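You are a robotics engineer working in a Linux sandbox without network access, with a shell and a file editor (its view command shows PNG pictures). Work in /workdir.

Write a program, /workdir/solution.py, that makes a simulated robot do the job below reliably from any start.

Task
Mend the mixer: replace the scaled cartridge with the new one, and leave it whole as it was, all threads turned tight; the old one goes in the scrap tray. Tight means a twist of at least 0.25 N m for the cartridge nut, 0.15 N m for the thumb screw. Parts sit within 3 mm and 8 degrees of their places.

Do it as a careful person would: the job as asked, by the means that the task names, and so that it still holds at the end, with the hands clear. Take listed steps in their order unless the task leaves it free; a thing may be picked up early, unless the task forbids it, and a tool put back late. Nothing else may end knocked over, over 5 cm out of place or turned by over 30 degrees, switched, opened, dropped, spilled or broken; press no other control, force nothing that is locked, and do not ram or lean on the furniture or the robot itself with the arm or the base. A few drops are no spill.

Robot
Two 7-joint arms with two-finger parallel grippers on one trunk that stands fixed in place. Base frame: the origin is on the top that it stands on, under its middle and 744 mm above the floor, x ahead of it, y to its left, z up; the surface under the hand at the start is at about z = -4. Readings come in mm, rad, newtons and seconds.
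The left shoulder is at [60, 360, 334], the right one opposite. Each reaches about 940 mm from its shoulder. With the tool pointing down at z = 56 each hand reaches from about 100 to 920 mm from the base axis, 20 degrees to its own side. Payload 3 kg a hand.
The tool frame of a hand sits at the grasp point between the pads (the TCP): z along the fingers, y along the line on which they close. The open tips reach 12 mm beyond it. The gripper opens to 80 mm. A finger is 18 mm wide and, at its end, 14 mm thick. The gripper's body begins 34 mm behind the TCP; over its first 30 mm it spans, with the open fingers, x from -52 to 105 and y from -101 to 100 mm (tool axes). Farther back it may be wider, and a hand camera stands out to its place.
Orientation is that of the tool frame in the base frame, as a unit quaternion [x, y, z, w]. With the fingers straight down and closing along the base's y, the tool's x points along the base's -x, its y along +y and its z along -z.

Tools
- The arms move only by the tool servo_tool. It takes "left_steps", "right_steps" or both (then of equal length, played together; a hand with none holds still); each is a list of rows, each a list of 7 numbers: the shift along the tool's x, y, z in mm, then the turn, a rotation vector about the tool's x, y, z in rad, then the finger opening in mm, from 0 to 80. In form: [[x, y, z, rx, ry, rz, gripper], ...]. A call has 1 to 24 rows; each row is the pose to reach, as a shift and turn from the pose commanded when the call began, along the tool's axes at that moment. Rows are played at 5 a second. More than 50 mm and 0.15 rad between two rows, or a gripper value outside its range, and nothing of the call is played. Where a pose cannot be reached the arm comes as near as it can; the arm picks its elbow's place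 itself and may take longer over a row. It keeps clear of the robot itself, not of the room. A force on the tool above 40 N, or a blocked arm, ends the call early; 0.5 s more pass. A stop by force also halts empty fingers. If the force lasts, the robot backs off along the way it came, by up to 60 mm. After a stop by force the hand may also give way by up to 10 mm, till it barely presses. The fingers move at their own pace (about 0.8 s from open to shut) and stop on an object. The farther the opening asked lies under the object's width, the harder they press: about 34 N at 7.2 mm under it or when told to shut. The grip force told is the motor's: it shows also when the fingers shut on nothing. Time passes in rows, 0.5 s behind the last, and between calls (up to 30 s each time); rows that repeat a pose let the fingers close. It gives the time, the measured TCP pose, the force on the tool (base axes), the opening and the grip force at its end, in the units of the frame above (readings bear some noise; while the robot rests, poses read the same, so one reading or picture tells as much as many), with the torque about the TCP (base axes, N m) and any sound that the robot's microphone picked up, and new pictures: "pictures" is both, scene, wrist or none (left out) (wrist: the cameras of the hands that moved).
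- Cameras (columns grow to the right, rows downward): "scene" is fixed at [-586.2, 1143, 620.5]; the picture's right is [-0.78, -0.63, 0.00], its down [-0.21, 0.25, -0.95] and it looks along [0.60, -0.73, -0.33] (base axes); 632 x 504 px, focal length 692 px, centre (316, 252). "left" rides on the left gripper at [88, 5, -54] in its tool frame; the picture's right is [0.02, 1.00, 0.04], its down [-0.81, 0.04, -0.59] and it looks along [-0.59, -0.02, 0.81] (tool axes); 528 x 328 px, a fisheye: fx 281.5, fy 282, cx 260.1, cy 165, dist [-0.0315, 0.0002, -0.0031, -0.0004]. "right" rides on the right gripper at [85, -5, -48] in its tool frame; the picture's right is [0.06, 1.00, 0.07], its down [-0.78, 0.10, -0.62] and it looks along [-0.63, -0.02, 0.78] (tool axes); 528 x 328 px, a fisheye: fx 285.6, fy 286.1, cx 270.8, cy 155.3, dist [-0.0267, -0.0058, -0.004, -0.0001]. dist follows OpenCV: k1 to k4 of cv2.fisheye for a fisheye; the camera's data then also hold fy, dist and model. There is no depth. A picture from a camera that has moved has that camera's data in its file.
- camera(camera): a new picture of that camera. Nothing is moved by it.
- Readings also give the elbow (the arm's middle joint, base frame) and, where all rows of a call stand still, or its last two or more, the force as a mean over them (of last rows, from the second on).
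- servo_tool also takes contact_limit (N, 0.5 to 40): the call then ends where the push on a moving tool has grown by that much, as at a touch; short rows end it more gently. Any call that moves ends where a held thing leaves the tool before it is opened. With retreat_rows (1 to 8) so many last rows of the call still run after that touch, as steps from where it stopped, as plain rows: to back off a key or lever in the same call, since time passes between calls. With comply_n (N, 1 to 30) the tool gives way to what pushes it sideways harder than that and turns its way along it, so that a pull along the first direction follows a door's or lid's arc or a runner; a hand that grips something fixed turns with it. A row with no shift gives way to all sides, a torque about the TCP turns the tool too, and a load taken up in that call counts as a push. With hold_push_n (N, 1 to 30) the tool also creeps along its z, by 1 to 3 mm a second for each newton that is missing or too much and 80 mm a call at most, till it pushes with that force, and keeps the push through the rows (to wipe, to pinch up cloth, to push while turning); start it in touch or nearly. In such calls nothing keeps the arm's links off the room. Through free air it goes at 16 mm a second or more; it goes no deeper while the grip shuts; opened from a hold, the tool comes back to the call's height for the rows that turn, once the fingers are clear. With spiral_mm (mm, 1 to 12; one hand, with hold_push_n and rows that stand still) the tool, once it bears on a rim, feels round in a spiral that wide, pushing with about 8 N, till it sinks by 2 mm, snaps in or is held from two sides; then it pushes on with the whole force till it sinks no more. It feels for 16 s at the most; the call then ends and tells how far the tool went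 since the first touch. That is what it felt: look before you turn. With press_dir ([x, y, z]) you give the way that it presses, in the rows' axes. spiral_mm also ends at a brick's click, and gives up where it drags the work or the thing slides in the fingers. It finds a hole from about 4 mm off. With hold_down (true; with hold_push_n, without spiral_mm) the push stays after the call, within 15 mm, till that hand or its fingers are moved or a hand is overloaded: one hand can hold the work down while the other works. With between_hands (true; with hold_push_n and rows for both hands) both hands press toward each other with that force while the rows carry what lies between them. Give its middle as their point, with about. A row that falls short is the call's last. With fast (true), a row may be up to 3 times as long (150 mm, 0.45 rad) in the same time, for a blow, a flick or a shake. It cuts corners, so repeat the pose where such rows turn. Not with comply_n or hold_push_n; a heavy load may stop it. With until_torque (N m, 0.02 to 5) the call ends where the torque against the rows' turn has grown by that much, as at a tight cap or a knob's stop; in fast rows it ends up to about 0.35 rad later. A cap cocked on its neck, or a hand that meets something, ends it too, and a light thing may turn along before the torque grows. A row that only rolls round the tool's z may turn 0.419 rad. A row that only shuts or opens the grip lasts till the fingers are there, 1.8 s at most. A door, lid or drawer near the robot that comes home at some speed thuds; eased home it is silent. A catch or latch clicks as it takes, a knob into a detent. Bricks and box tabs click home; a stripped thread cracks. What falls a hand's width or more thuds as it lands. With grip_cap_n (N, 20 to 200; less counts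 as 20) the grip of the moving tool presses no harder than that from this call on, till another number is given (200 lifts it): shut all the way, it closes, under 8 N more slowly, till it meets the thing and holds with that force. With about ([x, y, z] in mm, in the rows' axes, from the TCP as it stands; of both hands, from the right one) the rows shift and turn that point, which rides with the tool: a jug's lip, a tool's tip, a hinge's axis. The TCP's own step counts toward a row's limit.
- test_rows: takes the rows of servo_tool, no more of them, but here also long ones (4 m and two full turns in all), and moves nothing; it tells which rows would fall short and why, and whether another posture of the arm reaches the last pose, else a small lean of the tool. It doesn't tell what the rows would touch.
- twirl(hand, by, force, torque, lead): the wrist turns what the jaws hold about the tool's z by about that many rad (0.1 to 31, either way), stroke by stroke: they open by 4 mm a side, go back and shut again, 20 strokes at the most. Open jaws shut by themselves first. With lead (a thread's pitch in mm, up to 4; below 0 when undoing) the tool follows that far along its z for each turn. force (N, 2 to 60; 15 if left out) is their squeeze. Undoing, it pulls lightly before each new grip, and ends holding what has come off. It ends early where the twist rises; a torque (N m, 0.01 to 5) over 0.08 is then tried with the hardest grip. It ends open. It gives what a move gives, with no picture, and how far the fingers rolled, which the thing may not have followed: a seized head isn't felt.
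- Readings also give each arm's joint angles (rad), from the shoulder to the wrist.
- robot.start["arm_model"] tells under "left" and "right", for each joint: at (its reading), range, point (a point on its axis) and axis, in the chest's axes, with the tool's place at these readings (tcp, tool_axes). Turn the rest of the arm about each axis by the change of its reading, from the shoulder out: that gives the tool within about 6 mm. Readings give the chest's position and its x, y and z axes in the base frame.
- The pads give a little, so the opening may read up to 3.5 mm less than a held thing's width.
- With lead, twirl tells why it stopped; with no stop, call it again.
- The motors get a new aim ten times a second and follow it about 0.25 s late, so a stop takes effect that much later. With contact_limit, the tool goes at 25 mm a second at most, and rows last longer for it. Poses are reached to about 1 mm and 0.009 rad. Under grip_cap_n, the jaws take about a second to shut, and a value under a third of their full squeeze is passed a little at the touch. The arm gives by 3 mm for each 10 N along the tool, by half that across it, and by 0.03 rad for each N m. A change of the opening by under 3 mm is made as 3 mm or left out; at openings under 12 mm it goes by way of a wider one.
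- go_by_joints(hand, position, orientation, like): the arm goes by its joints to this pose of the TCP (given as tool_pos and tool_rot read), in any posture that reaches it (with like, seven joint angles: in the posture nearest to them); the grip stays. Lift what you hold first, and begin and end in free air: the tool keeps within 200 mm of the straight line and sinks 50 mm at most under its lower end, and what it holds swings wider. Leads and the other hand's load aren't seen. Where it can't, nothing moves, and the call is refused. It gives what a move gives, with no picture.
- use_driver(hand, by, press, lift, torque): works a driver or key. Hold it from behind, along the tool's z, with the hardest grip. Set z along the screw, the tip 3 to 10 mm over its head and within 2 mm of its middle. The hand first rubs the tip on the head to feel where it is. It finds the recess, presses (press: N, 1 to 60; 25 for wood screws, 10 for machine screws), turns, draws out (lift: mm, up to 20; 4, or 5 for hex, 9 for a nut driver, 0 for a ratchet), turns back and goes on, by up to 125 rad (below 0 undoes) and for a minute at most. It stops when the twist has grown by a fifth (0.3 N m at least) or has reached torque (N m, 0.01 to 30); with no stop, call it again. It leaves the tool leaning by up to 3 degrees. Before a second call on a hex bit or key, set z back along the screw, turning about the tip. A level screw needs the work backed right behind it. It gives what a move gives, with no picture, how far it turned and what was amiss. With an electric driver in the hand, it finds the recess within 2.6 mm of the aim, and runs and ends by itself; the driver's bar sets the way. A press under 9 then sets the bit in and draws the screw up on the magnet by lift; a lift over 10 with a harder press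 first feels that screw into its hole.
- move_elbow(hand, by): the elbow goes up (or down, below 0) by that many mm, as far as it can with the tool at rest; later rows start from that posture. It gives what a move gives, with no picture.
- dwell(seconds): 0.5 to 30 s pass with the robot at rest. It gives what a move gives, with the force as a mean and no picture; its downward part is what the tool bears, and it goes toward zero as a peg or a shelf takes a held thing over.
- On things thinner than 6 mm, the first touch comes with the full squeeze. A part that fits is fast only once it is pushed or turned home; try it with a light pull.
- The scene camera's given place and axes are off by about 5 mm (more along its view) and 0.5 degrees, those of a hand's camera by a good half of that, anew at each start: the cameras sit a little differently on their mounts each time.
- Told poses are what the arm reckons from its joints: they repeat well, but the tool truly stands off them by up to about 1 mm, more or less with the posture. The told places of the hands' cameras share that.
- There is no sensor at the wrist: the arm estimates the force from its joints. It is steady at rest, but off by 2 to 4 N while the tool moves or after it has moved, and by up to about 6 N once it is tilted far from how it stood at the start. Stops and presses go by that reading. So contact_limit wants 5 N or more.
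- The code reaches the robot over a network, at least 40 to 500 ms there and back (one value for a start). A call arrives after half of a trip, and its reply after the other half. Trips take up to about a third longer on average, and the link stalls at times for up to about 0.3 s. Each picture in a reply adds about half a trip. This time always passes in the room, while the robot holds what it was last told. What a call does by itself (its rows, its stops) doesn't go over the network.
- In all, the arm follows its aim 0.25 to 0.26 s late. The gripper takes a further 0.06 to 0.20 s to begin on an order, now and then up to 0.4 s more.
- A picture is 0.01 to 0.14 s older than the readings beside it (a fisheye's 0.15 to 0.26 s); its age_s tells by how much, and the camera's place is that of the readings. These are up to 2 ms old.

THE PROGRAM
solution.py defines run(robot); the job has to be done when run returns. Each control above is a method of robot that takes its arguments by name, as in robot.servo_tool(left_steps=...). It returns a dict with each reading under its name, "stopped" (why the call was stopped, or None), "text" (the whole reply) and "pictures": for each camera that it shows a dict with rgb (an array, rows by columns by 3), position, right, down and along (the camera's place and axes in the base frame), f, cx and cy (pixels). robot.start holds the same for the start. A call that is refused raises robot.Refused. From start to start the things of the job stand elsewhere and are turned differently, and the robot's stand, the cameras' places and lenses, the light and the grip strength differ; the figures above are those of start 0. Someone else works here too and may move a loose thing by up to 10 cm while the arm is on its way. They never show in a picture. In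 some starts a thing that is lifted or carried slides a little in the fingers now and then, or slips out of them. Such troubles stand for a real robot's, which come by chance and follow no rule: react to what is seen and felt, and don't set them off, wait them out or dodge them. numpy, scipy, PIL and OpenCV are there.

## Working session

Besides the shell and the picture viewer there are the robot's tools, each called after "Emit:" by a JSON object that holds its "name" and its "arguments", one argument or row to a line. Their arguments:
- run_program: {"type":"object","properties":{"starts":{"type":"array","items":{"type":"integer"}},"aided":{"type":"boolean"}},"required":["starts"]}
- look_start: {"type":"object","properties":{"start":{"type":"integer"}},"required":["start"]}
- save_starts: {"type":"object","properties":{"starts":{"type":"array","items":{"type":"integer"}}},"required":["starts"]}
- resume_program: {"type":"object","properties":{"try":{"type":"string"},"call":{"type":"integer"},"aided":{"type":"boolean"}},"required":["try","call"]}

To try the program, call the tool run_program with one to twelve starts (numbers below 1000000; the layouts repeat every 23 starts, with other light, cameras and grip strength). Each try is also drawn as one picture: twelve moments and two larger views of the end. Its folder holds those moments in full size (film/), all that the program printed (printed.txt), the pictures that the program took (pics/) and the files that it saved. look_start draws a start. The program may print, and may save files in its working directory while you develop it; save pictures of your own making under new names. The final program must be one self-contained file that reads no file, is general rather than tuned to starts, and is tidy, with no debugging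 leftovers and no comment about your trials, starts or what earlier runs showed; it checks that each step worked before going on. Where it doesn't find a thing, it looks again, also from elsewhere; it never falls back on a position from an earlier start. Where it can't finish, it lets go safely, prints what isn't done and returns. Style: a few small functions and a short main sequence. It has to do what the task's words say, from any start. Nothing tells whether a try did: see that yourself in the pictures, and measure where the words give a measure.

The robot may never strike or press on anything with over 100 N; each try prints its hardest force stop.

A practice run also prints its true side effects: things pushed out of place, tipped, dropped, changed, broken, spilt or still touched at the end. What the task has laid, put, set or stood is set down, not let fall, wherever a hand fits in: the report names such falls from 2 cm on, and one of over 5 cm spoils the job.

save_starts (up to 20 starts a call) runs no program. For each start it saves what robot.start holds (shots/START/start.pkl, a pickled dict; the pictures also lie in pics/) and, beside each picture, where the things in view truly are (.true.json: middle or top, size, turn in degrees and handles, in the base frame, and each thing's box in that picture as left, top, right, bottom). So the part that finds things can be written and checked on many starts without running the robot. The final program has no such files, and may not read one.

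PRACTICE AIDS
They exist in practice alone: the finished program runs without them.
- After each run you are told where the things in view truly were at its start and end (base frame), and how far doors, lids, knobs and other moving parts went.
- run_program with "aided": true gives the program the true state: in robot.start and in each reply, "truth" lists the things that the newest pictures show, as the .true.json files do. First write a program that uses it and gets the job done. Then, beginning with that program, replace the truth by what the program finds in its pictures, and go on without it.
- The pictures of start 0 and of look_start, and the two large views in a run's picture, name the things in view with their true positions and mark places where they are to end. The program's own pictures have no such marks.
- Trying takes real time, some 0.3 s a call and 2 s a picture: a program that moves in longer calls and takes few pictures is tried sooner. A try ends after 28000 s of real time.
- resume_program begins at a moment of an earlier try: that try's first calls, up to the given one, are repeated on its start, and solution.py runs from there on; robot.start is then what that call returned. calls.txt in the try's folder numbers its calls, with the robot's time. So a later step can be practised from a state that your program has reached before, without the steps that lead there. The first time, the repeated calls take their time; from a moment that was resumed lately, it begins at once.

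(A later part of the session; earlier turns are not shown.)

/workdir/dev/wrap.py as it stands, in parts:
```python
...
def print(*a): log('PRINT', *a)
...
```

```bash
cd /workdir; sed -n 430,900p dev/main.py
```

```text
        return view, ndimage.gaussian_filter(self.tint(view, part), 6 / view.step)

    def tint(self, view, part):
        """By how much each place has the part's colour; a grey part is a little less blue than the table."""
        if part.tint == LIGHT:
            return (0.3 - abs((view.colour - self.colour) @ BLUE + 0.3)).clip(0) * view.shown
        return (view.colour @ part.tint - max(self.colour @ part.tint, 0)).clip(0, 1) * view.shown

    def tray_match(self, picture):
        view = Map(picture, HUB, self.table + 15, 450, 3)
        yellow = ndimage.binary_fill_holes(view.shown & ((view.colour - self.colour) @ YELLOW > 0.5))
        return view.peak(ndimage.gaussian_filter(view.depth(yellow), 3))

    def find_tray(self):
        for view in [((*self.tray, 400), None), *SURVEY]:
            size, place = self.tray_match(self.look(*view))
            if size > 36:
                self.tray = place
                return place
        raise Trouble("the scrap tray is not in sight")

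    def find(self, part, place, z):
        """The middle of the top, at height z, of a part that stands near a place, with the picture; or None."""
        for up in (140, 150, 200):
            picture = self.look((*place, z + up))
            view = Map(picture, place, z, 60, 1)
            contrast, seen = view.peak(round_contrast(view, part, self.scale))
            if contrast > 0.15 and np.linalg.norm(seen - place) < 8:
                return middle(picture, seen, z, self.scale * max(part.width / 2 + 3, 17)), picture
            if contrast > 0.05:
                place = seen
        return None

    def search(self, part):
        """Seek a part all over the table, leaving out the known things and what was like it in the survey."""
        known, matches = self.mixer(PARTS) + self.loose(set(self.places) - {part}), []
        for spot, before in zip(SURVEY, self.pictures):
            view, score = self.likeness(self.look(*spot), part, known)
            if part is not NEW:
                score -= ndimage.maximum_filter(self.likeness(before, part)[1], 7).clip(0)
            matches.append(view.peak(score))
        if max(score for score, _ in matches) < 0.1:
            raise Trouble("it is not in sight")
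        self.places[part] = best(matches)

    def find_lying(self, part):
        """Find the place two thirds up a part that lies on its side; give the direction of its top."""
        place, steps = self.places[part], part.shape[:2]
        view = Map(self.look((*place, self.level(150 + part.height))), place, self.level(steps[0][1]), 90, 1)
        grid, matches = np.mgrid[-75:76, -75:76].transpose(1, 2, 0) / self.scale, []
        for way in np.radians(np.arange(0, 360, 3)):
            along, across = grid @ heading(way) + 2 / 3 * part.height, abs(grid @ heading(way + np.pi / 2))
            shape = np.any([(along > 0) & (along < top) & (across < radius) for top, radius in steps], 0)
            border = ndimage.binary_dilation(shape, iterations=7) & ~shape & (along < 65)
            score, hold = view.peak(cv2.filter2D(self.tint(view, part), -1, shape / shape.sum() - border / border.sum()))
            matches.append((score, (hold, way)))
        self.places[part], way = best(matches)
        return way

    def lever_angle(self, picture, hub, z):
        return bar_angle(picture, hub, z, np.array([27, 65]) * self.scale, np.array([6, 13]) * self.scale)

    def drums(self, part, place, foot):
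        """A part as upright drums: place, radius, foot, top."""
        drums = [(place, radius, 0, top) for top, radius in part.shape]
        if part is HANDLE:
            drums += [(place + d * heading(self.lever), 11, 11, 20) for d in range(15, 95, 15)]
        return [(at, radius * self.scale, self.level(foot + low), self.level(foot + top)) for at, radius, low, top in drums]

    def mixer(self, parts):
        drums = [(self.axis, 24, self.table, self.level(RIM))]
        drums += [(self.axis + d * heading(self.lever), 14, *map(self.level, SPOUT)) for d in range(30, 125, 15)]
        return drums + [drum for part in parts for drum in self.drums(part, self.axis, part.foot)]

    def loose(self, parts):
        return [drum for part in parts for drum in self.drums(part, self.places[part], 0)]

    def obstacles(self):
        parts, tray = set(PARTS) - {self.hand.load}, (self.tray, 70, self.table, self.table + 28)
        return [tray, *self.mixer(parts - set(self.places)), *self.loose(parts & set(self.places))]

    def headroom(self, pose):
        """The least height of a pose at which the hand and its load pass clear of the known things."""
        (places, radii, _, tops), hang = map(np.array, zip(*self.obstacles())), self.hand.hang
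        load = [[*d * heading(self.lever), -hang] for d in range(0, 80 if self.hand.load is HANDLE else 1, 25)]
        points = np.vstack([BODY @ tool_axes(*pose[3:]).T, load])
        aside = np.linalg.norm(pose[:2] + points[:, None, :2] - places, axis=-1) - radii - 20
        aside[len(BODY):] -= 30
        return max((tops + 14 - points[:, 2:] - 2.5 * aside.clip(0)).max(), self.table + hang + 25)

    def ranked(self, poses, width=0.0):
        """The poses at which the hand has room, wide open or round a part of that width; the best first."""
        (places, radii, _, tops), costs = map(np.array, zip(*self.obstacles())), []
        opening, room = (width * self.scale + SLACK, 2) if width else (80, 15)
        shape = np.vstack([BODY, *((FINGER + [0, opening / 2, 0]) * [1, side, 1] for side in (-1, 1))])
        for pose in np.array(poses, float):
            axes = tool_axes(*pose[3:])
            hand, apart = pose[:3] + shape @ axes.T, np.linalg.norm(places - pose[:2], axis=-1)
            gaps = np.maximum(np.linalg.norm(hand[:, None, :2] - places, axis=-1) - radii, hand[:, 2:] - tops)
            if width:       # the part itself is not in the way, and the fingers may go into the tray
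                gaps[:, apart < 1] = gaps[len(BODY):, apart < radii - 20] = np.inf
            gap = min(gaps.min(), hand[:len(BODY), 2].min() - self.table, 10 + 2 * room)
            cells = np.int32((hand[:, :2] - self.floor.xy[0, 0]) / self.floor.step).clip(0, len(self.bare) - 1)
            clutter = np.mean(~self.bare[tuple(cells.T)] & (hand[:, 2] < 300) & (hand[:, 0] > self.axis[0] + 100))
            reach = wrist_from(HUB, pose) + 6 * max(STRETCH - wrist_from(RIGHT_BASE, pose), 0)
            strain = 0.1 * abs(pose[3] - WORK_YAW) + abs(pose[4]) + (reach + pose[2]) / 300
            costs.append((room + 3) / gap + 8 * clutter + strain if gap > room else np.inf)
        return [poses[k] for k in np.argsort(costs) if costs[k] < np.inf]

    def free_place(self):
        """A place on the bare table with room for the hand, near the mixer."""
        floor = self.floor
        keep_off = [(RIGHT_BASE, STRETCH - 80), (LEFT_BASE, 280), (self.tray, 90), (self.axis, 110)]
        keep_off += [(place + (place - self.axis) / 2, -25) for place in self.places.values()]
        apart = np.min([floor.away(place) - radius for place, radius, *_ in self.obstacles() + keep_off], 0)
        room = np.minimum(floor.depth(self.bare | (floor.away(self.tray) < 130)), 140) + 2 * np.minimum(apart, 80)
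        return floor.peak(room * (floor.away(RIGHT_BASE) < 700) - 0.1 * floor.away(self.axis))[1]


class Job:
    """The steps of the repair. Each can be begun again after trouble."""

    def __init__(self, robot):
        self.hand = Hand(robot)
        self.bench = Bench(self.hand)

    def at_mixer(self, height, yaw=WORK_YAW, lean=0.0):
        """The pose on the mixer's axis with the fingertips at a nominal height."""
        return np.array([*self.bench.axis, self.bench.level(height) + TIP, yaw, lean])

    def seat(self, part):
        """The pose that holds a loose part on the mixer: on the stem's flats, or beside the lever."""
        yaw = {HANDLE: self.bench.lever - 0.5, NEW: self.bench.lever - np.pi / 2}.get(part, WORK_YAW)
        return raised(self.at_mixer(part.tips, yaw), THREAD_TURNS * part.pitch)

    def release(self, by=SLACK):
        self.hand.jaws(self.hand.read("opening") + by)
        self.hand.load = None

    def shut_on(self, width, squeeze=200):
        self.hand.held = self.hand.jaws(0, squeeze)
        if abs(self.hand.held - width * self.bench.scale) > 3:
            raise Trouble("the fingers did not find the part")

    def straddle(self, poses, width):
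        """Bring the open fingers down round a part, at the first of the poses that can be reached."""
        self.hand.jaws(width * self.bench.scale + SLACK)
        pose = self.hand.approach(poses, 35)
        for force in (10, 13):
            if self.hand.pos[2] > pose[2] + 2:
                self.hand.move(pose, step=4, contact_limit=force)
        if self.hand.pos[2] > pose[2] + 10:
            raise Trouble("the fingers met something")

    def grip(self, part, poses, hold=None):
        """Take a part at the first of the poses that can be reached, by its own hold or by another."""
        hold = hold or part
        self.straddle(poses, hold.width)
        self.shut_on(hold.width, 28 if part in (SHROUD, RING) else 200)
        self.hand.load, self.hand.hang = part, (hold.tips - hold.foot) * self.bench.scale + TIP

    def set_down(self, part, place=None, yaws=YAWS, lean=None):
        """Stand the carried part at a place, or else at a free one."""
        hand, bench = self.hand, self.bench
        place = bench.free_place() if place is None else place
        poses = [[*place, bench.table + hand.hang, yaw, hand.pose[4] if lean is None else lean]
                 for yaw in ([self.seat(part)[3]] if part is HANDLE else yaws)]
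        if not -7 < hand.lower(hand.approach(bench.ranked(poses, part.width), 15)) < 14:
            raise Trouble("it does not come to rest where it should")
        bench.places[part] = place
        self.release()
        hand.rise(50)

    def touch(self, pose, over):
        """The height of what lies under the shut fingertips, within some way of a pose."""
        self.hand.approach([pose], over)
        self.hand.jaws(0)
        self.hand.lower(raised(pose, -over))
        height = self.hand.pos[2] - TIP
        self.hand.rise(20)
        if height < pose[2] - TIP - over:
            raise Trouble("there is nothing to touch")
        return height

    def feel(self, part, force=8.0):
        """Press on the part's place with the fingertips; tell how far too high it stands."""
        pose = self.hand.approach([self.at_mixer(part.top)], 30)
        self.hand.jaws(part.core * self.bench.scale)
        high = self.hand.lower(pose, force)
        self.hand.move(raised(pose, 30))
        return high

    def see_screw(self):
        sight = self.bench.find(SCREW, self.bench.axis, self.bench.level(SCREW.top))
        if not sight:
            raise Trouble("the mixer is not in sight")
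        return sight

    def measure(self, part):
        """Find the mixer by its screw; feel the table, the mixer's size and its axis, and true the camera."""
        hand, bench = self.hand, self.bench
        bench.survey()
        bench.table = self.touch(np.array([*bench.free_place(), bench.table + TIP, WORK_YAW, 0]), 20)
        bench.axis = self.see_screw()[0]
        bench.scale = (self.touch(self.at_mixer(part.top), 25) - bench.table) / part.top
        hand.travel = bench.level(part.top) + 42
        seen, picture = self.see_screw()
        bench.lever = bench.lever_angle(picture, seen, bench.level(HANDLE.top))
        self.straddle([self.at_mixer(part.tips)], part.width)
        for side in (-1, 1, -1, 1):
            hand.roll(WORK_YAW + side * 0.7)
            hand.move(self.at_mixer(part.tips, hand.pose[3]))
            self.shut_on(part.width)
            across = hand.axes[:2, 1]
            bench.axis = bench.axis + across * ((hand.pos[:2] - bench.axis) @ across)
            self.release()
        hand.roll(WORK_YAW)
        error = picture["hand"].T @ [*bench.axis - seen, 0]
        bench.mount_error += error
        for picture in bench.pictures:
            picture["position"] += picture["hand"] @ error

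    def strokes(self, part, way):
        """Grip a threaded part anew for each stroke, out (way 1) or in (-1); give the yaw to turn to."""
        hand, turns, home = self.hand, 0.0, self.at_mixer(part.tips)
        self.straddle([raised(home, 3)], part.width)
        begin, end = hand.roll_range(home)[::way]
        while turns < 2.5 * THREAD_TURNS and begin != end:
            out = min(turns, THREAD_TURNS) if way > 0 else max(THREAD_TURNS - turns, 0)
            hand.move([*raised(home, out * part.pitch)[:3], hand.pose[3], 0], step=20)
            hand.roll(begin)
            self.shut_on(part.width)
            yield end
            turns += max(abs(hand.pose[3] - begin) / (2 * np.pi), 0.2)
        raise Trouble("the thread does not come to its end")

    def unscrew(self, part):
        """Turn a part out until it follows a light pull, and leave it standing on its thread."""
        hand = self.hand
        for yaw in self.strokes(part, 1):
            hand.roll(yaw)
            before = hand.pos[2]
            hand.rise(4)
            free = hand.pos[2] > before + 2
            hand.rise(-4)
            self.release(12)
            if free:
                return hand.roll(WORK_YAW)

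    def tighten(self, part):
        """Turn a part in until the twist that the fingers hold against it shows that it is tight."""
        hand, firm = self.hand, 0
        for yaw in self.strokes(part, -1):
            hand.rise(-2)
            hand.roll(yaw + 0.25, pace=0.2, until_torque=part.tight + 0.12)
            hand.roll(hand.pose[3] - 0.15, pace=0.03)
            twist = hand.read("wrist_torque")[2]
            self.release(12)
            firm += twist - hand.read("wrist_torque")[2] > 1.15 * part.tight
            if firm == 2:
                break
        hand.roll(WORK_YAW)
        if abs(self.feel(part)) > 2:
            raise Trouble("it is tight short of its place")

    def take_off(self, part):
        """Lift a part off the mixer and stand it on the table."""
        if part not in self.bench.places:
            self.grip(part, [self.seat(part)])
            self.set_down(part)

    def stand_up(self, part):
        """Stand a lying part up by leaning the hand; where that cannot be done, lay it in the open."""
        hand, bench, way = self.hand, self.bench, self.bench.find_lying(part)
        radius, waist = part.shape[0][1], 2 / 3 * part.height
        hold, swing_by = (OLD, np.pi / 2) if part in (OLD, NEW) else (part, 1.22)

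        def grips(width, *ways):
            place = *bench.places[part], bench.level(radius + 1.5)
            return bench.ranked([[*place, WORK_YAW + wrap(way + by - WORK_YAW), lean] for by, lean in ways], width)

        if hand.plan(poses := grips(hold.width, (0, 0.8), (np.pi, -0.42)), 35, [20]):
            self.grip(part, poses, hold)
            hand.hang = bench.scale * heading(swing_by) @ [radius, waist]
            return self.set_down(part, lean=hand.pose[4] - swing_by * np.cos(hand.pose[3] - way))
        bench.places[part] = bench.places[part] - max(waist - 22, 3) * bench.scale * heading(way)
        hold = replace(part, tips=part.foot + radius + 1.5 - TIP, width=2 * radius)
        self.grip(part, grips(hold.width, *((by, lean) for by in (0, np.pi) for lean in LEANS)), hold)
        self.set_down(part, yaws=YAWS[np.cos(YAWS + way - hand.pose[3]) < -0.85])

    def fetch(self, part, lean=0.0):
        """Find a part on the table and lift it upright; from a cramped place it is first moved into the open."""
        bench = self.bench
        top = bench.level(part.height)
        for _ in range(5):
            sight = bench.find(part, bench.places[part], top + 12 * (part is HANDLE))
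            if not sight:
                bench.search(part)
                sight = bench.find(part, bench.places[part], top + 12 * (part is HANDLE))
            if not sight and part not in (HANDLE, RING):
                self.stand_up(part)
                continue
            if sight:
                (place, picture), yaws = sight, YAWS
                bench.places[part] = place
                if part is HANDLE:
                    yaws = [1.8 + wrap(bench.lever_angle(picture, place, top) - 0.5 - 1.8)]
                if part is NEW:
                    flats = bar_angle(picture, place, top, (-5, 5), np.array([3.3, 6.3]) * bench.scale)
                    yaws = wrap(flats, np.pi) + np.array([0, np.pi])
                poses = [[*place, bench.level(part.tips - part.foot) + TIP, yaw, lean] for yaw in yaws]
                if plan := self.hand.plan(bench.ranked(poses, part.width), 35, [20, 6]):
                    return self.grip(part, plan[:1])
            hold = OLD if part is NEW else part
            z = bench.level(max(hold.tips - hold.foot, 4)) + TIP
            poses = [[*bench.places[part], z, yaw, tilt] for yaw in YAWS for tilt in LEANS]
            self.grip(part, bench.ranked(poses, hold.width), hold)
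            self.set_down(part)
        raise Trouble("it cannot be taken up")

    def scrap(self, part):
        """Draw the old cartridge and stand it in the tray, leaning the hand if the tray asks for it."""
        bench = self.bench
        for _ in range(3):
            tray = bench.find_tray()
            if part in bench.places and np.linalg.norm(bench.places[part] - tray) < 10:
                return
            lean = np.clip((np.linalg.norm(tray - RIGHT_BASE) - STRETCH) / 170, -0.65, 0)
            if part in bench.places:
                self.fetch(part, lean)
            else:
                self.grip(part, bench.ranked([self.at_mixer(part.tips, yaw, lean) for yaw in YAWS], part.width))
            self.set_down(part, tray)
        raise Trouble("it is not in the tray")

    def refit(self, part):
        """Bring a part to the mixer, lower it to its place and press it home."""
        hand, pose = self.hand, self.seat(part)
        if part in self.bench.places:
            self.fetch(part)
            hand.approach([pose], self.bench.level(RIM if part is NEW else NEW.top) + hand.hang + 6 - pose[2])
            push = 22 if part is NEW else 10
            if hand.lower(pose, push) > 13:
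                hand.play([[0, 0, 0, 0, 0, 0, 0]] * 2, hold_push_n=10, spiral_mm=4)
                hand.resync()
                if hand.lower(np.array([*hand.pose[:2], *pose[2:]]), push) > 13:
                    raise Trouble("it does not go on")
            self.release()
            del self.bench.places[part]
        if abs(self.press_home(part)) > 3.5:
            raise Trouble("it is not in its place")

    def press_home(self, part):
        """Press a part down on the mixer and tell how far too high it stays; one that is stuck is taken off."""
        high = self.feel(part, 30 if part in (SHROUD, OLD, NEW) else 8) - THREAD_TURNS * part.pitch
        if high > 3.5:
            perch = min(high, (OLD.top - part.foot) * self.bench.scale)
            hold = OLD if part is NEW else part
            self.grip(part, [raised(self.seat(hold), perch)], hold)
            self.set_down(part)
        return high

    def recover(self, part):
        """After trouble, set down what the hand carries; else let go, and find out where a lost part went."""
        hand, places = self.hand, self.bench.places
        if hand.load and abs(hand.read("opening") - hand.held) < 3:
            return self.set_down(part)
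        fell, place = hand.load, hand.pos[:2]
        self.release(25)
        if fell:
            places.pop(part, None)
            if self.press_home(part) < -3:
                places[part] = place
                self.bench.search(part)

    def withdraw(self, part):
        """Put down whatever the hand still holds, and lift it clear."""
        hand = self.hand
        if hand.load:
            hand.lower(raised(hand.pose, self.bench.table + hand.hang - hand.pose[2]))
            self.bench.places[part] = hand.pos[:2]
        self.release(25)
        hand.move(backed(hand.pose, hand.travel - 22))

    def attempt(self, step, part):
        """Try a step a few times; tell whether it worked."""
        for action in [step, self.recover] * 5:
            try:
                if action == step and self.hand.load:
                    self.withdraw(part)
                action(part)
                if action == step:
                    return True
            except (Trouble, self.hand.robot.Refused) as trouble:
                print(f"{action.__name__} {part.name}: {trouble}")
        return False


def park_left_arm(robot):
    """Fold the left arm, swing it out to its side and stretch it there, which frees the room over the mixer."""
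    start = -robot.start["left_joint angles"][0]
    stops = [(a, 380, 511, -0.55, 2.15, 1.54) for a in np.linspace(start, 1.85, int(abs(1.85 - start) / 1.2) + 2)]
    for angle, reach, z, shoulder, elbow, wrist in [*stops, (1.85, 603, 577, 0.25, 1.1, 1.79)]:
        joints = [-angle, shoulder, 0, elbow, 0, wrist, -0.5]
        with suppress(robot.Refused):
            swing(robot, "left", LEFT_BASE + reach * heading(angle), z, angle - 0.5, joints)


def run(robot):
    park_left_arm(robot)
    job = Job(robot)
    steps = [(job.measure, SCREW), (job.unscrew, SCREW), (job.take_off, HANDLE), (job.take_off, SHROUD),
             (job.take_off, RING), (job.unscrew, NUT), (job.take_off, NUT), (job.scrap, OLD),
             (job.refit, NEW), (job.refit, NUT), (job.tighten, NUT), (job.refit, RING),
             (job.refit, SHROUD), (job.refit, HANDLE), (job.tighten, SCREW), (job.scrap, OLD)]
    while steps and (job.attempt(*steps[0]) or (steps[0] in steps[1:] and OLD in job.bench.places)):
        steps.pop(0)
    if steps:
        job.attempt(job.withdraw, steps[0][1])
        print("Not done:", ", ".join(f"{step.__name__} {part.name}" for step, part in steps))
```

```bash
cd /workdir; cat dev/wrap.py; echo ------; cat dev/x8.py; echo -----; cat dev/inj.py; echo -----; cat dev/ed.py; echo ----; cat dev/sum2.sh dev/sum3.sh; cat /tmp/e.py; cat dev/res.py
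```

```text
# ---------------- development wrapper ----------------
import pickle, traceback, base64, zlib
LOG = open('log.txt', 'w'); ST = dict(depth=0, clock=0, n=0, truth={}, tests=0, tag='', calls=0, k=0, texts=[])
RESUME = None; INJECT = None; VERBOSE = False; LAST = 99
def log(*a): _print('%5.0f' % ST['clock'], ' ' * ST['depth'], *a, file=LOG, flush=True)
_print = print
def print(*a): log('PRINT', *a)
def fmt(v):
    if isinstance(v, Part): return v.name
    if isinstance(v, dict): return '{}'
    if isinstance(v, (float, np.floating)): return '%.2f' % v
    if isinstance(v, np.ndarray) and v.ndim == 1 and len(v) < 8: return '[' + ' '.join('%.1f' % x if abs(x) > 7 else '%.2f' % x for x in v) + ']'
    if isinstance(v, (list, tuple, np.ndarray)): return '(' + ', '.join(fmt(x) for x in v) + ')' if len(v) < 6 and not (len(v) > 1 and isinstance(v[0], list)) else '<%d>' % len(v)
    return str(v)[:60]
class Spy:
    def __init__(s, r): s.r, s.start, s.Refused = r, r.start, r.Refused
    def __getattr__(s, name):
        def call(**k):
            fake = INJECT(k) if INJECT and name == 'servo_tool' else None
            ST['calls'] += 1
            r = getattr(s.r, name)(**k)
            if fake:
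                ST['calls'] += 1; r = dict(s.r.servo_tool(right_steps=[[0] * 7] * 2)); r['stopped'] = 'INJECTED: the held thing left the tool'
                ST['calls'] += 1; s.r.servo_tool(right_steps=[[0] * 7])
            ST['clock'] = r.get('clock', ST['clock'])
            if name == 'test_rows':
                ST['tests'] += 1; ST['last_test'] = r['text']
                if VERBOSE: log('test', len(k['right_steps']), fmt(ST['trial']), r['text'][:200].replace('right hand would fall short:', ''))
                return r
            extra = [l[:150] for l in r['text'].split('\n') if not l.startswith(('left', 'right', 'chest', 'clock', 'head ', 'stops so', 'hardest', 'stopped', 'picture')) and l.strip()]
            if r['stopped'] and 'asked' not in r['stopped']: log('STOP', r['stopped'][:120])
            if extra and name != 'camera': log('NOTE', extra)
            if 'right_elbow' in r and (r['right_elbow'][1] < ST.get('ey', -400) - 5 or (abs(r['right_joint angles'][2]) > ST.get('q3', 1.2) + 0.1)):
                ST['ey'] = min(r['right_elbow'][1], ST.get('ey', -400)); ST['q3'] = max(ST.get('q3', 1.2), abs(r['right_joint angles'][2])); log('ELBOW', r['right_elbow'], r['right_joint angles'])
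            if name == 'move_elbow': log('RAISE', ST.get('el'), '->', r['right_elbow'], r['right_joint angles'][:3])
            ST['el'] = r.get('right_elbow')
            if 'right_wrist_torque' in r: ST['tz'] = (ST.get('tz', (0, 0))[1], r['right_wrist_torque'][2])
            if name == 'camera' and 'hand' in ST:
                pic = dict(r['pictures']['right']); pic['truth'] = r.get('truth'); ST['n'] += 1
                ST['truth'] = {t['name']: t for t in pic['truth'] or []}; ST.setdefault('all', {}).update(ST['truth'])
                pic.update(tool_p=ST['hand'].pos, tool_R=ST['hand'].axes, mount_error=ST['job'].bench.mount_error.copy())
                pickle.dump(pic, open('p%03d_%s.pkl' % (ST['n'], ST['tag']), 'wb'))
            return r
        return call
def true(part, key='truth'):
    return next((t for n, t in ST.get(key, {}).items() if part.name in n), None)
def tell(job, part, what):
    if not ST['aided']: return
    tag, ST['tag'] = ST['tag'], what; job.hand.robot.camera(camera='right'); t = true(part); h = job.hand; ST['tag'] = tag
    if t: log('TRUE', what, part.name, t['centre'], 'yaw', t['yaw'], 'tilt', t['tilt'], t['foot_top_z'], 'rel', fmt(h.axes.T @ (t['centre'] - h.pos)), fmt(h.pose), 'p%d' % ST['n'])
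def dump(job, name):
    d = {k: v for k, v in job.bench.__dict__.items() if k != 'hand'}
    d['places'] = {p.name: v for p, v in d['places'].items()}
    if 'pictures' in d: d['pictures'] = [{k: v for k, v in p.items() if k != 'log'} for p in d['pictures']]; d.pop('floor')
    j = {k: ({p.name for p in v} if isinstance(v, set) else v) for k, v in job.__dict__.items() if k not in ('hand', 'bench')}
    pickle.dump(dict(bench=d, job=j, travel=job.hand.travel, calls=ST['calls'], k=ST['k'], n=ST['n']), open(name, 'wb'))
def restore(job, s):
    b = job.bench; b.__dict__.update(s['bench']); job.hand.travel = s['travel']
    P = {p.name: p for p in (SCREW, HANDLE, SHROUD, RING, NUT, OLD, NEW)}
    job.__dict__.update({k: ({P[n] for n in v} if isinstance(v, set) else v) for k, v in s['job'].items()})
    b.places = {P[n]: v for n, v in b.places.items()}
    for p in b.pictures: p['log'] = np.log(cv2.GaussianBlur(np.float32(p["rgb"]), (0, 0), 0.8) + 8)
    b.floor = Map(b.pictures[0], HUB, -4.0, 500, 4)
def spy(owner, name, after=None, quiet=False, before=None):
    f = owner.get(name) if isinstance(owner, dict) else getattr(owner, name, None)
    if f is None: return
    def g(*a, **k):
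        args = ', '.join(fmt(x) for x in a if not isinstance(x, (Hand, Bench, Job)))
        if before: before(*a)
        if not quiet: log(name, args)
        ST['depth'] += 1; n = ST['tests']
        try: out = f(*a, **k)
        except Trouble as e:
            if not getattr(e, 'told', 0): log('TROUBLE in', name, str(e)[:80], fmt(ST['hand'].pose), 'open', ST['hand'].read('opening'), 'call', ST['calls'], ST.get('last_test', '')[28:130] if 'no way' in str(e) else ''); e.told = 1
            raise
        finally: ST['depth'] -= 1
        if out is not None and (name != 'approach' or ST['tests'] - n > 1): log(name if quiet else ' ', '->', fmt(out), 'tests %d' % (ST['tests'] - n) if name == 'approach' else 'p%d' % ST['n'] if 'match' in name else '')
        if after: after(out, *a)
        return out
    g.__name__ = name
    if isinstance(owner, dict): owner[name] = g
    else: setattr(owner, name, g)
def after_find(out, bench, part, *a):
    t = true(SCREW if part is HANDLE else part)
    if t: log('  TRUE', t['centre'], 'yaw', (true(part) or t)['yaw'], 'tilt', t['tilt'], 'err', fmt(out[0] - t['centre'][:2]) if out else None)
def before_search(bench, part, *a): ST['all'] = {}; ST['tag'] = 'search'; dump(ST['job'], 'search%03d_%s.st' % (ST['n'], part.name.replace(' ', '-')))
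def after_search(out, bench, part, *a):
    ST['tag'] = 'again'; log('  FELL found', fmt(bench.places[part]))
    for p in [part] + [SCREW] * (part is HANDLE):
        t = true(p, 'all')
        log('  TRUE FELL', p.name, *([t['centre'], 'yaw', t['yaw'], 'tilt', t['tilt'], t['foot_top_z']] if t else ['unseen']))
def after_measure(out, job, *a):
    b = job.bench; log('MEASURED', fmt(b.axis), 'table %.1f scale %.3f lever %.1f' % (b.table, b.scale, np.degrees(b.lever) - 270), 'mount', fmt(b.mount_error), 'tray', fmt(b.tray))
def after_release(out, job, *a):
    if ST.get('step') == 'tighten': log('twist %.2f yaw %.2f z %.1f grip %.0f' % (ST['tz'][0] - ST['tz'][1], job.hand.pose[3], job.hand.pos[2], ST.get('ff', 0)))
def after_shut(out, job, *a): ST['ff'] = job.hand.read('finger_force')
_attempt = Job.attempt
def attempt(job, step, part):
    ST['k'] += 1
    if RESUME and ST['k'] < RESUME['k'] or ST['k'] > LAST: return True
    if RESUME and ST['k'] == RESUME['k']: restore(job, RESUME)
    ST.update(step=step.__name__, part=part, tag=part.name.split()[0 if 'cartridge' == part.name.split()[-1] else -1])
    dump(job, 'step%02d.st' % ST['k']); log('STEP', ST['k'], step.__name__, part.name, 'call', ST['calls'])
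    ok = _attempt(job, step, part); tell(job, part, 'done')
    return ok
Job.attempt = attempt
spy(Job, 'measure', after_measure, quiet=True); spy(Job, 'fetch', quiet=True); spy(Job, 'feel', quiet=True); spy(Job, 'touch', quiet=True)
spy(Hand, 'unwind')
for n in ('recover', 'stand_up', 'tip_over', 'relocate'): spy(Job, n)
for n in ('unscrew', 'take_off', 'scrap', 'refit', 'tighten', 'straddle'): spy(Job, n, quiet=True)
spy(Job, 'grip', lambda out, job, *a: tell(job, ST['part'], 'held'), quiet=True)
spy(Job, 'set_down', lambda out, job, part, *a: ST['step'] != 'take_off' and tell(job, part, 'set'), quiet=True)
spy(Job, 'release', after_release, quiet=True); spy(Job, 'shut_on', after_shut, quiet=True)
spy(Bench, 'find', after_find); spy(Bench, 'find_tray', quiet=True); spy(Bench, 'search', after_search, before=before_search); spy(Hand, 'lower', quiet=True); spy(Hand, 'approach', quiet=True)
spy(Bench, 'find_lying', quiet=True)
for n in ('bar_angle',): spy(globals(), n, quiet=True)
_init, _run, _reach, _park = Job.__init__, run, Hand.reachable, park_left_arm
def init(self, robot): _init(self, robot); ST['hand'], ST['job'] = self.hand, self
def reach(self, poses): ST['trial'] = poses[-1]; return _reach(self, poses)
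Job.__init__, Hand.reachable = init, reach
def park_left_arm(robot):
    if not RESUME: _park(robot)
def run(robot):
    ST['aided'] = 'truth' in robot.start or bool(RESUME)
    if RESUME: ST['calls'] = RESUME['calls']
    try: _run(Spy(robot)); log('END')
    except Exception as e: log('CRASH', traceback.format_exc())
    _print('\n' * 1500)
------

import time
_rng = np.random.default_rng(int(time.time() * 1e6) % 2 ** 31)
_fl = Bench.find_lying
def find_lying(b, part):
    ST['tag'] = 'lie%s' % part.name[-3:]; way = _fl(b, part); dump(ST['job'], 'lie%03d.st' % ST['n']); t = true(part) or {}
    log('LIE', ST['n'], part.name.split()[-1], 'way %.2f' % wrap(ST['way']), 'err %.2f' % wrap(way - ST['way']), fmt(b.places[part]), t.get('centre'), t.get('tilt'))
    if np.cos(way - ST['way']) < 0: way += np.pi; b.places[part] = b.places[part] + heading(way) * part.height / 3
    ST['way'] = way
    return way
Bench.find_lying = find_lying
def tipx(job, _):
    hand, b = job.hand, job.bench
    for part in (NUT, SHROUD):
      ST['part'] = part
      try:
        for k in range(3):
            job.grip(part, b.ranked([[*b.places[part], b.level(24), y, 0.97] for y in YAWS], part.width))
            hand.hang = part.width / 2 * b.scale + 1
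            job.set_down(part, yaws=_rng.choice(YAWS, 14), lean=-0.45); ST['way'] = hand.pose[3] + np.pi
            if k == 0:
                place = b.places[part]
                with suppress(Trouble): b.search(part)
                b.places[part] = place
            for j in range(2):
                job.stand_up(part); ST['tag'] = 'up'
                sight = b.find(part, b.places[part], b.level(part.height)); log('STATE', k, part.name, bool(sight), fmt(hand.pose))
                if sight: break
                ST['way'] = np.pi
            if not sight: break
            b.places[part] = sight[0]
      except Trouble: job.withdraw(part)
tipx.__name__ = 'scrap'
Job.scrap = tipx
def tell(*a): pass
LAST = 8
-----

import time
_rng = np.random.default_rng(int(time.time() * 1e6) % 2 ** 31)
P_DROP = {"default": 0.08, "scaled cartridge": 0.5, "new cartridge": 0.4}
def INJECT(k):
    job = ST.get('job')
    if not job or not job.hand.load or not job.hand.held or 'right_steps' not in k: ST['armed'] = True; return
    rows = k['right_steps']
    if ST.get('armed') and len(k) == 1 and len(rows) > 8:
        ST['armed'] = False
        name = ST['part'].name
        if (ST['k'] in ST.setdefault('dropped', set())) or _rng.random() > P_DROP.get(name, P_DROP['default']): return
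        ST['dropped'].add(ST['k'])
        n = int(_rng.integers(min(12, len(rows) - 3) if "cartridge" == name.split()[-1] else 3, len(rows) - 1))
        k['right_steps'] = rows[:n] + [r[:6] + [job.hand.held + 14] for r in rows[n:n + 3]]
        log('INJECT', name, 'row', n, 'of', len(rows), 'at', fmt(job.hand.aim + job.hand.aim_axes @ rows[n][:3]))
        return True
-----
import re
class Ed:
    def __init__(s,f='/workdir/dev/main.py'): s.f=f; s.s=open(f).read()
    def rep(s,a,b):
        assert s.s.count(a)==1,(s.s.count(a),a); s.s=s.s.replace(a,b)
    def fn(s,name,new):
        m=list(re.finditer(r'^( *)def %s\(.*?\n(?=\n+(?:\1\S|\S)|\Z)'%name,s.s,re.S|re.M))
        assert len(m)==1,(name,len(m)); m=m[0]
        new=new.strip('\n')
        s.s=s.s[:m.start()]+(new+'\n' if new else '')+s.s[m.end()+(0 if new else 1):]
    def save(s):
        import ast; ast.parse(s.s); open(s.f,'w').write(s.s); print(len(s.s.split('\n')),'lines')
----
for d in /workdir/runs/$1_*; do echo "== $(basename $d) last: $(grep STEP $d/log.txt | tail -1 | cut -c8-44) | $(tail -1 $d/log.txt | cut -c1-30)"; grep -hE "leant|TROUBLE|CRASH|Error|TRUE FELL|Not done|INJECT |recover " $d/log.txt | grep -v "PRINT [a-z]" | sed 's/  */ /g; s/TROUBLE in //; s/the held thing left the tool/SLIP/; s/ call [0-9]*//; s/TRUE FELL/ =/' | cut -c1-${W:-110} | awk '{k=$0; sub(/^ *[0-9]+/,"",k); if(k ~ /^ recover/){ if(p) printf " <%s>", substr(k,10); p=0; next} if(!(k in s)){s[k]=1; printf "%s%s", (n++?"\n":""), $0; p=1} else p=0} END{if(n) print ""}' | head -${N:-12}; done
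for d in /workdir/runs/$1_*; do s=${d##*start}; echo "$s L$((s%23)) elbow $(grep ELBOW $d/log.txt | tr -d '[],' | awk '{if($4<m)m=$4}END{print m}') unwind $(grep -c unwind $d/log.txt) raise $(grep -c RAISE $d/log.txt) twist $(grep -h twist $d/log.txt | awk '$3>0.14{printf "%s ",$3}') feel $(grep -h 'feel ->' $d/log.txt | awk '{printf "%.1f ",$4}')"; done
import sys,re; sys.path.insert(0,'/workdir/dev')
from off import *
from feas import bench
def cases():
  for d in sorted(glob.glob('/workdir/runs/064_*')):
    for l in open(d+'/log.txt'):
        m=re.search(r'LIE (\d+) (\w+) way (\S+) err (\S+) \[(\S+) (\S+)\]',l)
        if not m: continue
        n=int(m[1]); part=NUT if m[2]=='nut' else SHROUD; way=float(m[3]); err=float(m[4])
        b=bench(d+'/lie%03d.st'%n); p=load(glob.glob(d+'/p%03d_*.pkl'%n)[0]); p['position']=p['position']+p['tool_R']@p['mount_error']
        c=np.array([float(m[5]),float(m[6])])-heading(way+err)*part.height/6*b.scale
        yield d,b,p,part,c,way+wrap(err,np.pi)
if __name__=='__main__':
  ims={NUT:[],SHROUD:[]}
  for d,b,p,part,c,way in cases():
    a,s=np.mgrid[18:-18:-.25,-28:28:.25]*b.scale; R=part.width/2*b.scale
    col,_=sample(p,c+a[...,None]*heading(way)+s[...,None]*heading(way+np.pi/2),b.table+R+np.sqrt((R*R-s*s).clip(0)))
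    ims[part].append((255*((np.exp(col)-8).clip(0,255)/255)**.7).astype(np.uint8))
  b=bench('/workdir/runs/064_start238/step08.st')
  mont(ims[NUT]+ims[SHROUD]+[cv2.resize(np.dstack([b.bare[::-1,::-1]]*3).astype(np.uint8)*200,(144,144))],7,'/workdir/dev/m.png',1)
# usage: res.py RUN STEP [extra files...] -> solution.py ; prints call
import sys,pickle,base64,zlib
raw=open(f'/workdir/runs/{sys.argv[1]}/step{int(sys.argv[2]):02d}.st','rb').read()
s=open('/workdir/dev/main.py').read()+open('/workdir/dev/wrap.py').read()
s+='\nRESUME = pickle.loads(zlib.decompress(base64.b64decode(%r)))\n'%base64.b64encode(zlib.compress(raw))
for f in sys.argv[3:]: s+= open(f).read() if f.endswith('.py') else '\n'+f+'\n'
open('/workdir/solution.py','w').write(s)
print('call',pickle.loads(raw)['calls'])
```

```bash
cd /workdir; ls runs | tail -30; ls runs/064_start238; grep -n -E "ELBOW|RAISE|NOTE|TROUBLE|STEP|LIE|unwind" runs/064_start238/log.txt | tail -40 | cut -c1-260
```

```text
056_start215
056_start219
056_start221
057_start219
058_start219
059_start219
060_start219
061_start219
062_start257
062_start260
062_start263
062_start264
062_start265
062_start266
062_start267
062_start269
062_start271
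062_start272
062_start273
062_start275
063_start257
063_start264
063_start271
063_start273
064_start238
064_start239
064_start257
064_start264
064_start271
064_start273
calls.txt
film
film.png
lie011.st
lie017.st
lie019.st
lie021.st
log.txt
p001_screw.pkl
p002_screw.pkl
p003_screw.pkl
p004_screw.pkl
p005_screw.pkl
p006_screw.pkl
p007_search.pkl
p008_search.pkl
p009_search.pkl
p010_search.pkl
p011_lienut.pkl
p012_up.pkl
p013_search.pkl
p014_search.pkl
p015_search.pkl
p016_search.pkl
p017_lieoud.pkl
p018_up.pkl
p019_lieoud.pkl
p020_up.pkl
p021_lieoud.pkl
p022_up.pkl
pics
printed.txt
search006_cartridge-nut.st
search012_shroud.st
solution.py
step01.st
step02.st
step03.st
step04.st
step05.st
step06.st
step07.st
step08.st
14:  118  STEP 2 unscrew thumb screw call 94
15:  176  STEP 3 take_off handle call 138
17:  193  STEP 4 take_off shroud call 148
18:  206     NOTE ['heard: pop']
20:  211  STEP 5 take_off limiter ring call 158
22:  230  STEP 6 unscrew cartridge nut call 168
23:  235     ELBOW [-0.1, -222.0, 624.1] [-0.646, -0.312, 2.025, 2.393, 0.473, 0.66, -0.988]
24:  237    ELBOW [-12.9, -195.0, 606.0] [-0.766, -0.407, 2.166, 2.384, 0.614, 0.607, -1.084]
25:  244   ELBOW [45.1, -202.9, 620.1] [-1.187, -0.269, 2.567, 2.405, 0.293, 0.527, -2.916]
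26:  302  STEP 7 take_off cartridge nut call 219
27:  303      unwind 
29:  325  STEP 8 scrap scaled cartridge call 231
30:  345    RAISE [251.1, -351.0, 599.0] -> [240.1, -323.1, 604.1] [0.093, 0.346, 0.244]
31:  347    RAISE [248.8, -342.8, 600.0] -> [233.9, -308.9, 606.1] [0.159, 0.339, 0.274]
38:  395   LIE 11 nut way 1.26 err -3.14 [429.0 -180.0] [430.0, -176.0, 17.0] 90
41:  429    unwind 
46:  457    NOTE ['the right forearm leant on something, up to 111 N']
47:  457    TROUBLE in approach stopped in row 3 (right hand): the arm was blocked (forearm on something outside [429.5 -161.6 42.2 3.70 -0.01] open 34.6 call 342 
48:  460   NOTE ['the right forearm leant on something, up to 9 N']
51:  464  NOTE ['the right forearm leant on something, up to 35 N']
54:  465    NOTE ['the right forearm leant on something, up to 19 N']
55:  466     unwind 
57:  467      NOTE ['the right forearm leant on something, up to 17 N']
58:  483    TROUBLE in shut_on the fingers did not find the part [429.8 -161.5 28.2 2.00 0.97] open 5.6 call 359 
59:  504    RAISE [220.0, -315.0, 615.2] -> [195.9, -283.0, 621.1] [0.354, 0.25, 0.305]
62:  539   TROUBLE in search it is not in sight [249.2 165.1 385.2 0.00 0.50] open 79.9 call 409 
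65:  548   LIE 17 shroud way 0.26 err 0.00 [335.0 -113.0] [334.0, -113.0, 22.0] 90
68:  578    unwind 
72:  604    RAISE [230.0, -329.9, 611.2] -> [211.9, -300.9, 617.1] [0.063, 0.297, 0.639]
73:  607    RAISE [264.1, -382.0, 588.0] -> [219.8, -307.9, 614.1] [-0.012, 0.323, 0.709]
77:  622   LIE 19 shroud way -1.34 err 3.12 [336.0 -98.0] [338.0, -105.0, 22.0] 90
78:  623      unwind 
79:  630      ELBOW [37.0, -422.0, 653.9] [0.96, -0.447, -0.204, 2.737, 0.152, 0.756, -1.225]
80:  631      ELBOW [47.1, -451.1, 647.0] [0.948, -0.475, -0.541, 2.932, 0.337, 0.546, -1.62]
83:  651    unwind 
87:  678    RAISE [229.0, -328.1, 610.9] -> [209.9, -297.1, 617.0] [0.101, 0.293, 0.609]
88:  681    RAISE [266.1, -387.0, 585.9] -> [223.8, -313.0, 611.9] [-0.052, 0.335, 0.747]
92:  696   LIE 21 shroud way -1.34 err -0.02 [346.0 -103.0] [346.0, -102.0, 22.0] 90
93:  698      unwind 
96:  724    unwind 
```

```bash
cd /workdir; sed -n 1,14p runs/064_start238/log.txt | cut -c1-200;  sed -n 36,60p runs/064_start238/log.txt | cut -c1-220; sed -n 332,346p runs/064_start238/calls.txt | cut -c1-330
```

```text
    8  STEP 1 measure thumb screw call 5
   49    lower -> 23.80 
   50   touch -> -0.20 
   50   find thumb screw, [168.8 123.3], 168.10
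   61     -> ([168.2 123.2], {}) 
   61     TRUE [168.0, 125.0, 147.0] yaw -147.0 tilt 0 err [0.18 -1.82]
   76    lower -> 16.50 
   77   touch -> 159.60 
   77   find thumb screw, [168.2 123.2], 159.60
   87     -> ([168.3 123.1], {}) 
   87     TRUE [168.0, 125.0, 147.0] yaw -147.0 tilt 0 err [0.30 -1.95]
   87   bar_angle -> 2.93 
  118  MEASURED [168.1 125.0] table -0.2 scale 0.949 lever -102.0 mount [0.87 1.73 0.47] tray [153.0 -109.0]
  118  STEP 2 unscrew thumb screw call 94
  386  stand_up cartridge nut
  395   find_lying -> 4.40 
  395   LIE 11 nut way 1.26 err -3.14 [429.0 -180.0] [430.0, -176.0, 17.0] 90
  425    lower -> -0.63 
  429  find cartridge nut, [436.0 -164.0], 17.84
  429    unwind 
  439    -> ([438.1 -160.4], {}) 
  439    TRUE [438.0, -160.0, 8.0] yaw -153.0 tilt 0 err [0.12 -0.38]
  439  STATE 0 cartridge nut True [420.0 -117.3 73.0 2.00 0.50]
  457    STOP stopped in row 3 (right hand): the arm was blocked (forearm on something outside); the commanded pose is now the measure
  457    NOTE ['the right forearm leant on something, up to 111 N']
  457    TROUBLE in approach stopped in row 3 (right hand): the arm was blocked (forearm on something outside [429.5 -161.6 42.2 3.70 -0.01] open 34.6 call 342 
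  460   NOTE ['the right forearm leant on something, up to 9 N']
  462  lower -> 7.63 
  464  STOP stopped in row 2 (right hand): the arm was blocked; the commanded pose is now the measured one
  464  NOTE ['the right forearm leant on something, up to 35 N']
  464  PRINT scrap scaled cartridge: stopped in row 2 (right hand): the arm was blocked; the commanded pose is now the measured one
  464  recover scaled cartridge
  465    NOTE ['the right forearm leant on something, up to 19 N']
  466     unwind 
  467      STOP stopped in row 1 (right hand): the arm was blocked; the commanded pose is now the measured one
  467      NOTE ['the right forearm leant on something, up to 17 N']
  483    TROUBLE in shut_on the fingers did not find the part [429.8 -161.5 28.2 2.00 0.97] open 5.6 call 359 
  504    RAISE [220.0, -315.0, 615.2] -> [195.9, -283.0, 621.1] [0.354, 0.25, 0.305]
  510   lower -> -1.28 
332 445.1 s servo_tool
333 447.4 s servo_tool
334 448.8 s servo_tool
335 448.9 s test_rows
336 451.0 s servo_tool
337 452.0 s servo_tool
338 452.9 s servo_tool
339 454.0 s servo_tool
340 455.1 s servo_tool
341 456.2 s servo_tool
342 457.4 s servo_tool
343 460.1 s servo_tool
344 461.6 s servo_tool
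345 462.9 s servo_tool
346 463.9 s servo_tool
```

View /workdir/runs/064_start238/film.png

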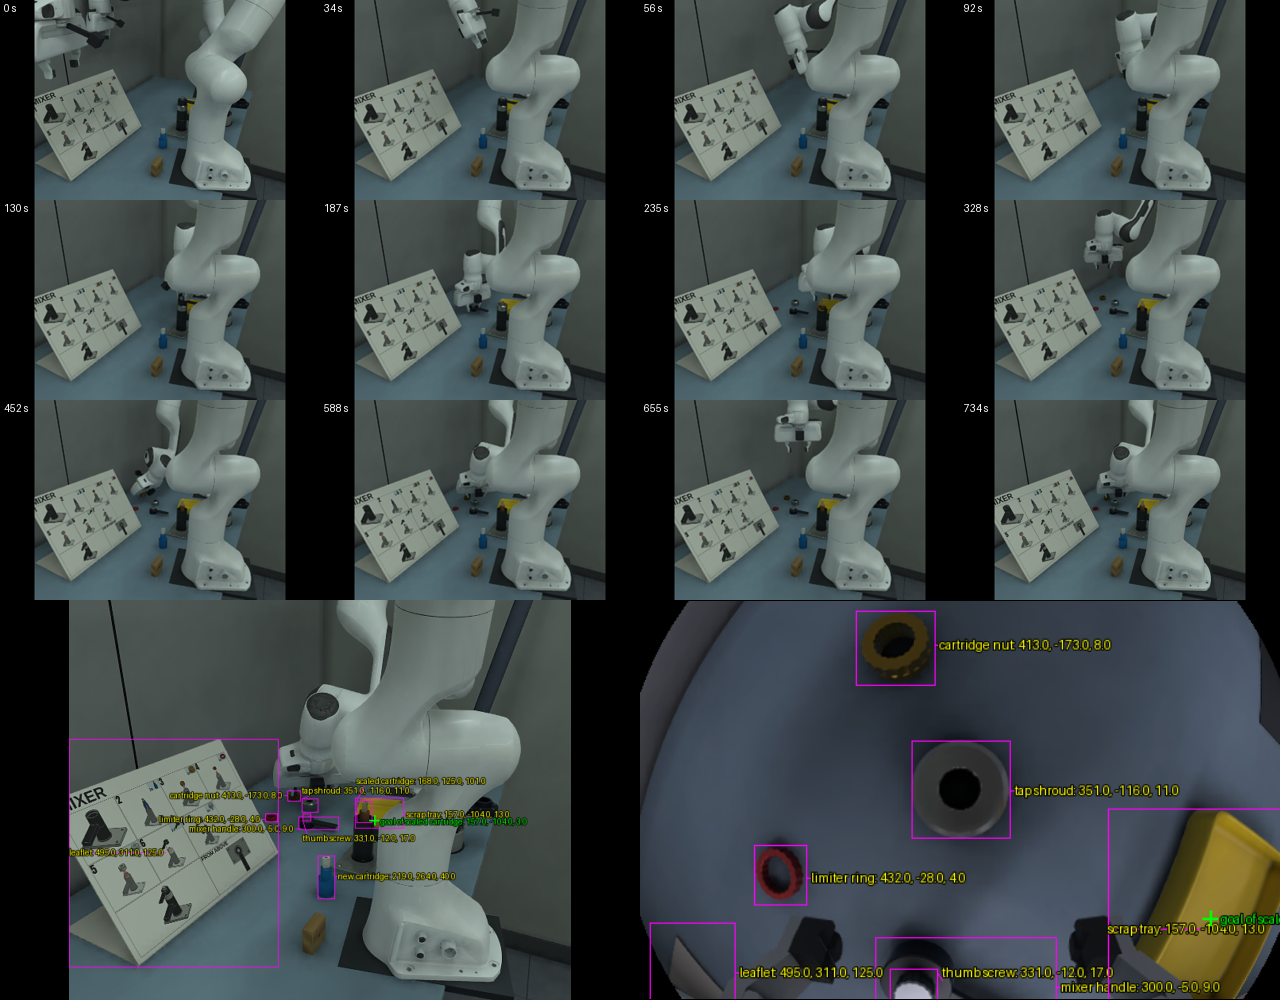

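```bash
cd /workdir; cat > solution.py <<'E'
def run(robot):
    s = robot.start
    print(s['text'])
    robot.camera(camera='scene'); robot.camera(camera='right'); robot.camera(camera='left')
    raise SystemExit
E
```

```text
(no output)
```

Emit:
{"name": "resume_program", "arguments": {
  "try": "064_start238",
  "call": 342
}}

```text
start 238: the program ran to its end; ended at 458 s after 3 calls; force stops 0; side effects: mt nut is still touched; picture: runs/065_start238/film.png
truly, at the start (base frame, mm): new cartridge middle [219.0, 264.0, 40.0], turned -146.0 degrees; mixer handle middle [137.0, 132.0, 137.0], turned -102.0 degrees; tap shroud middle [168.0, 125.0, 115.0], turned -102.0 degrees; thumb screw middle [168.0, 125.0, 147.0], turned -147.0 degrees; scrap top [157.0, -104.0, 3.0], turned -89.0 degrees; leaflet middle [489.0, 303.0, 125.0], turned -106.0 degrees; screw rest middle [205.0, 411.0, 23.0], turned -103.0 degrees
truly, at the end (base frame, mm): new cartridge middle [219.0, 264.0, 40.0], turned -146.0 degrees; limiter ring middle [432.0, -28.0, 4.0], turned -102.0 degrees; mixer handle middle [301.0, -5.0, 9.0], turned -102.0 degrees; cartridge nut middle [419.0, -169.0, 35.0], turned -63.0 degrees; tap shroud middle [348.0, -112.0, 11.0], turned -102.0 degrees; thumb screw middle [332.0, -12.0, 17.0], turned -51.0 degrees; scaled cartridge middle [168.0, 125.0, 101.0], turned -102.0 degrees; scrap top [157.0, -104.0, 3.0], turned -89.0 degrees; scrap tray middle [157.0, -104.0, 13.0], turned -89.0 degrees
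clock: 457.4
left_tool_pos: [-105.7, 940.0, 577.2]
left_tool_rot: [-0.625, 0.781, 0.001, -0.001]
left_ft_force: [-0.7, 1.0, 0.8]
left_wrist_torque: [-0.01, -0.06, -0.17]
left_opening: 79.9
left_finger_force: 0.0
left_joint angles: [-1.73, 0.251, -0.152, 1.101, 0.037, 1.789, -0.52]
left_elbow: [23.1, 514.1, 620.0]
right_tool_pos: [429.5, -161.6, 42.2]
right_tool_rot: [0.961, 0.277, -0.007, -0.009]
right_ft_force: [1.9, -2.5, -0.4]
right_wrist_torque: [0.17, 0.12, -0.06]
right_opening: 34.6
right_finger_force: 42.1
right_joint angles: [0.801, 0.656, -0.445, 2.053, -2.587, -0.564, -0.607]
right_elbow: [261.0, -204.0, 539.0]
right hand out of reach, approached as far as the arm can: row 3 (row 3: joint 5, 6 at its end (1 is at the shoulder); short by 1.0 mm and 0.122 rad)
right joints allow a turn about the tool's z of: [2.618, -3.142]
the right forearm leant on something, up to 111 N
chest position: [-0.1, 0.0, 333.8]
chest axes: [[1.0, 0.0001, -0.0001], [-0.0001, 1.0, 0.0], [0.0001, 0.0, 1.0]]
hardest press of base, trunk or arm so far: 80 N
stops so far: 1
stopped in row 3 (right hand): the arm was blocked (forearm on something outside); the commanded pose is now the measured one
```

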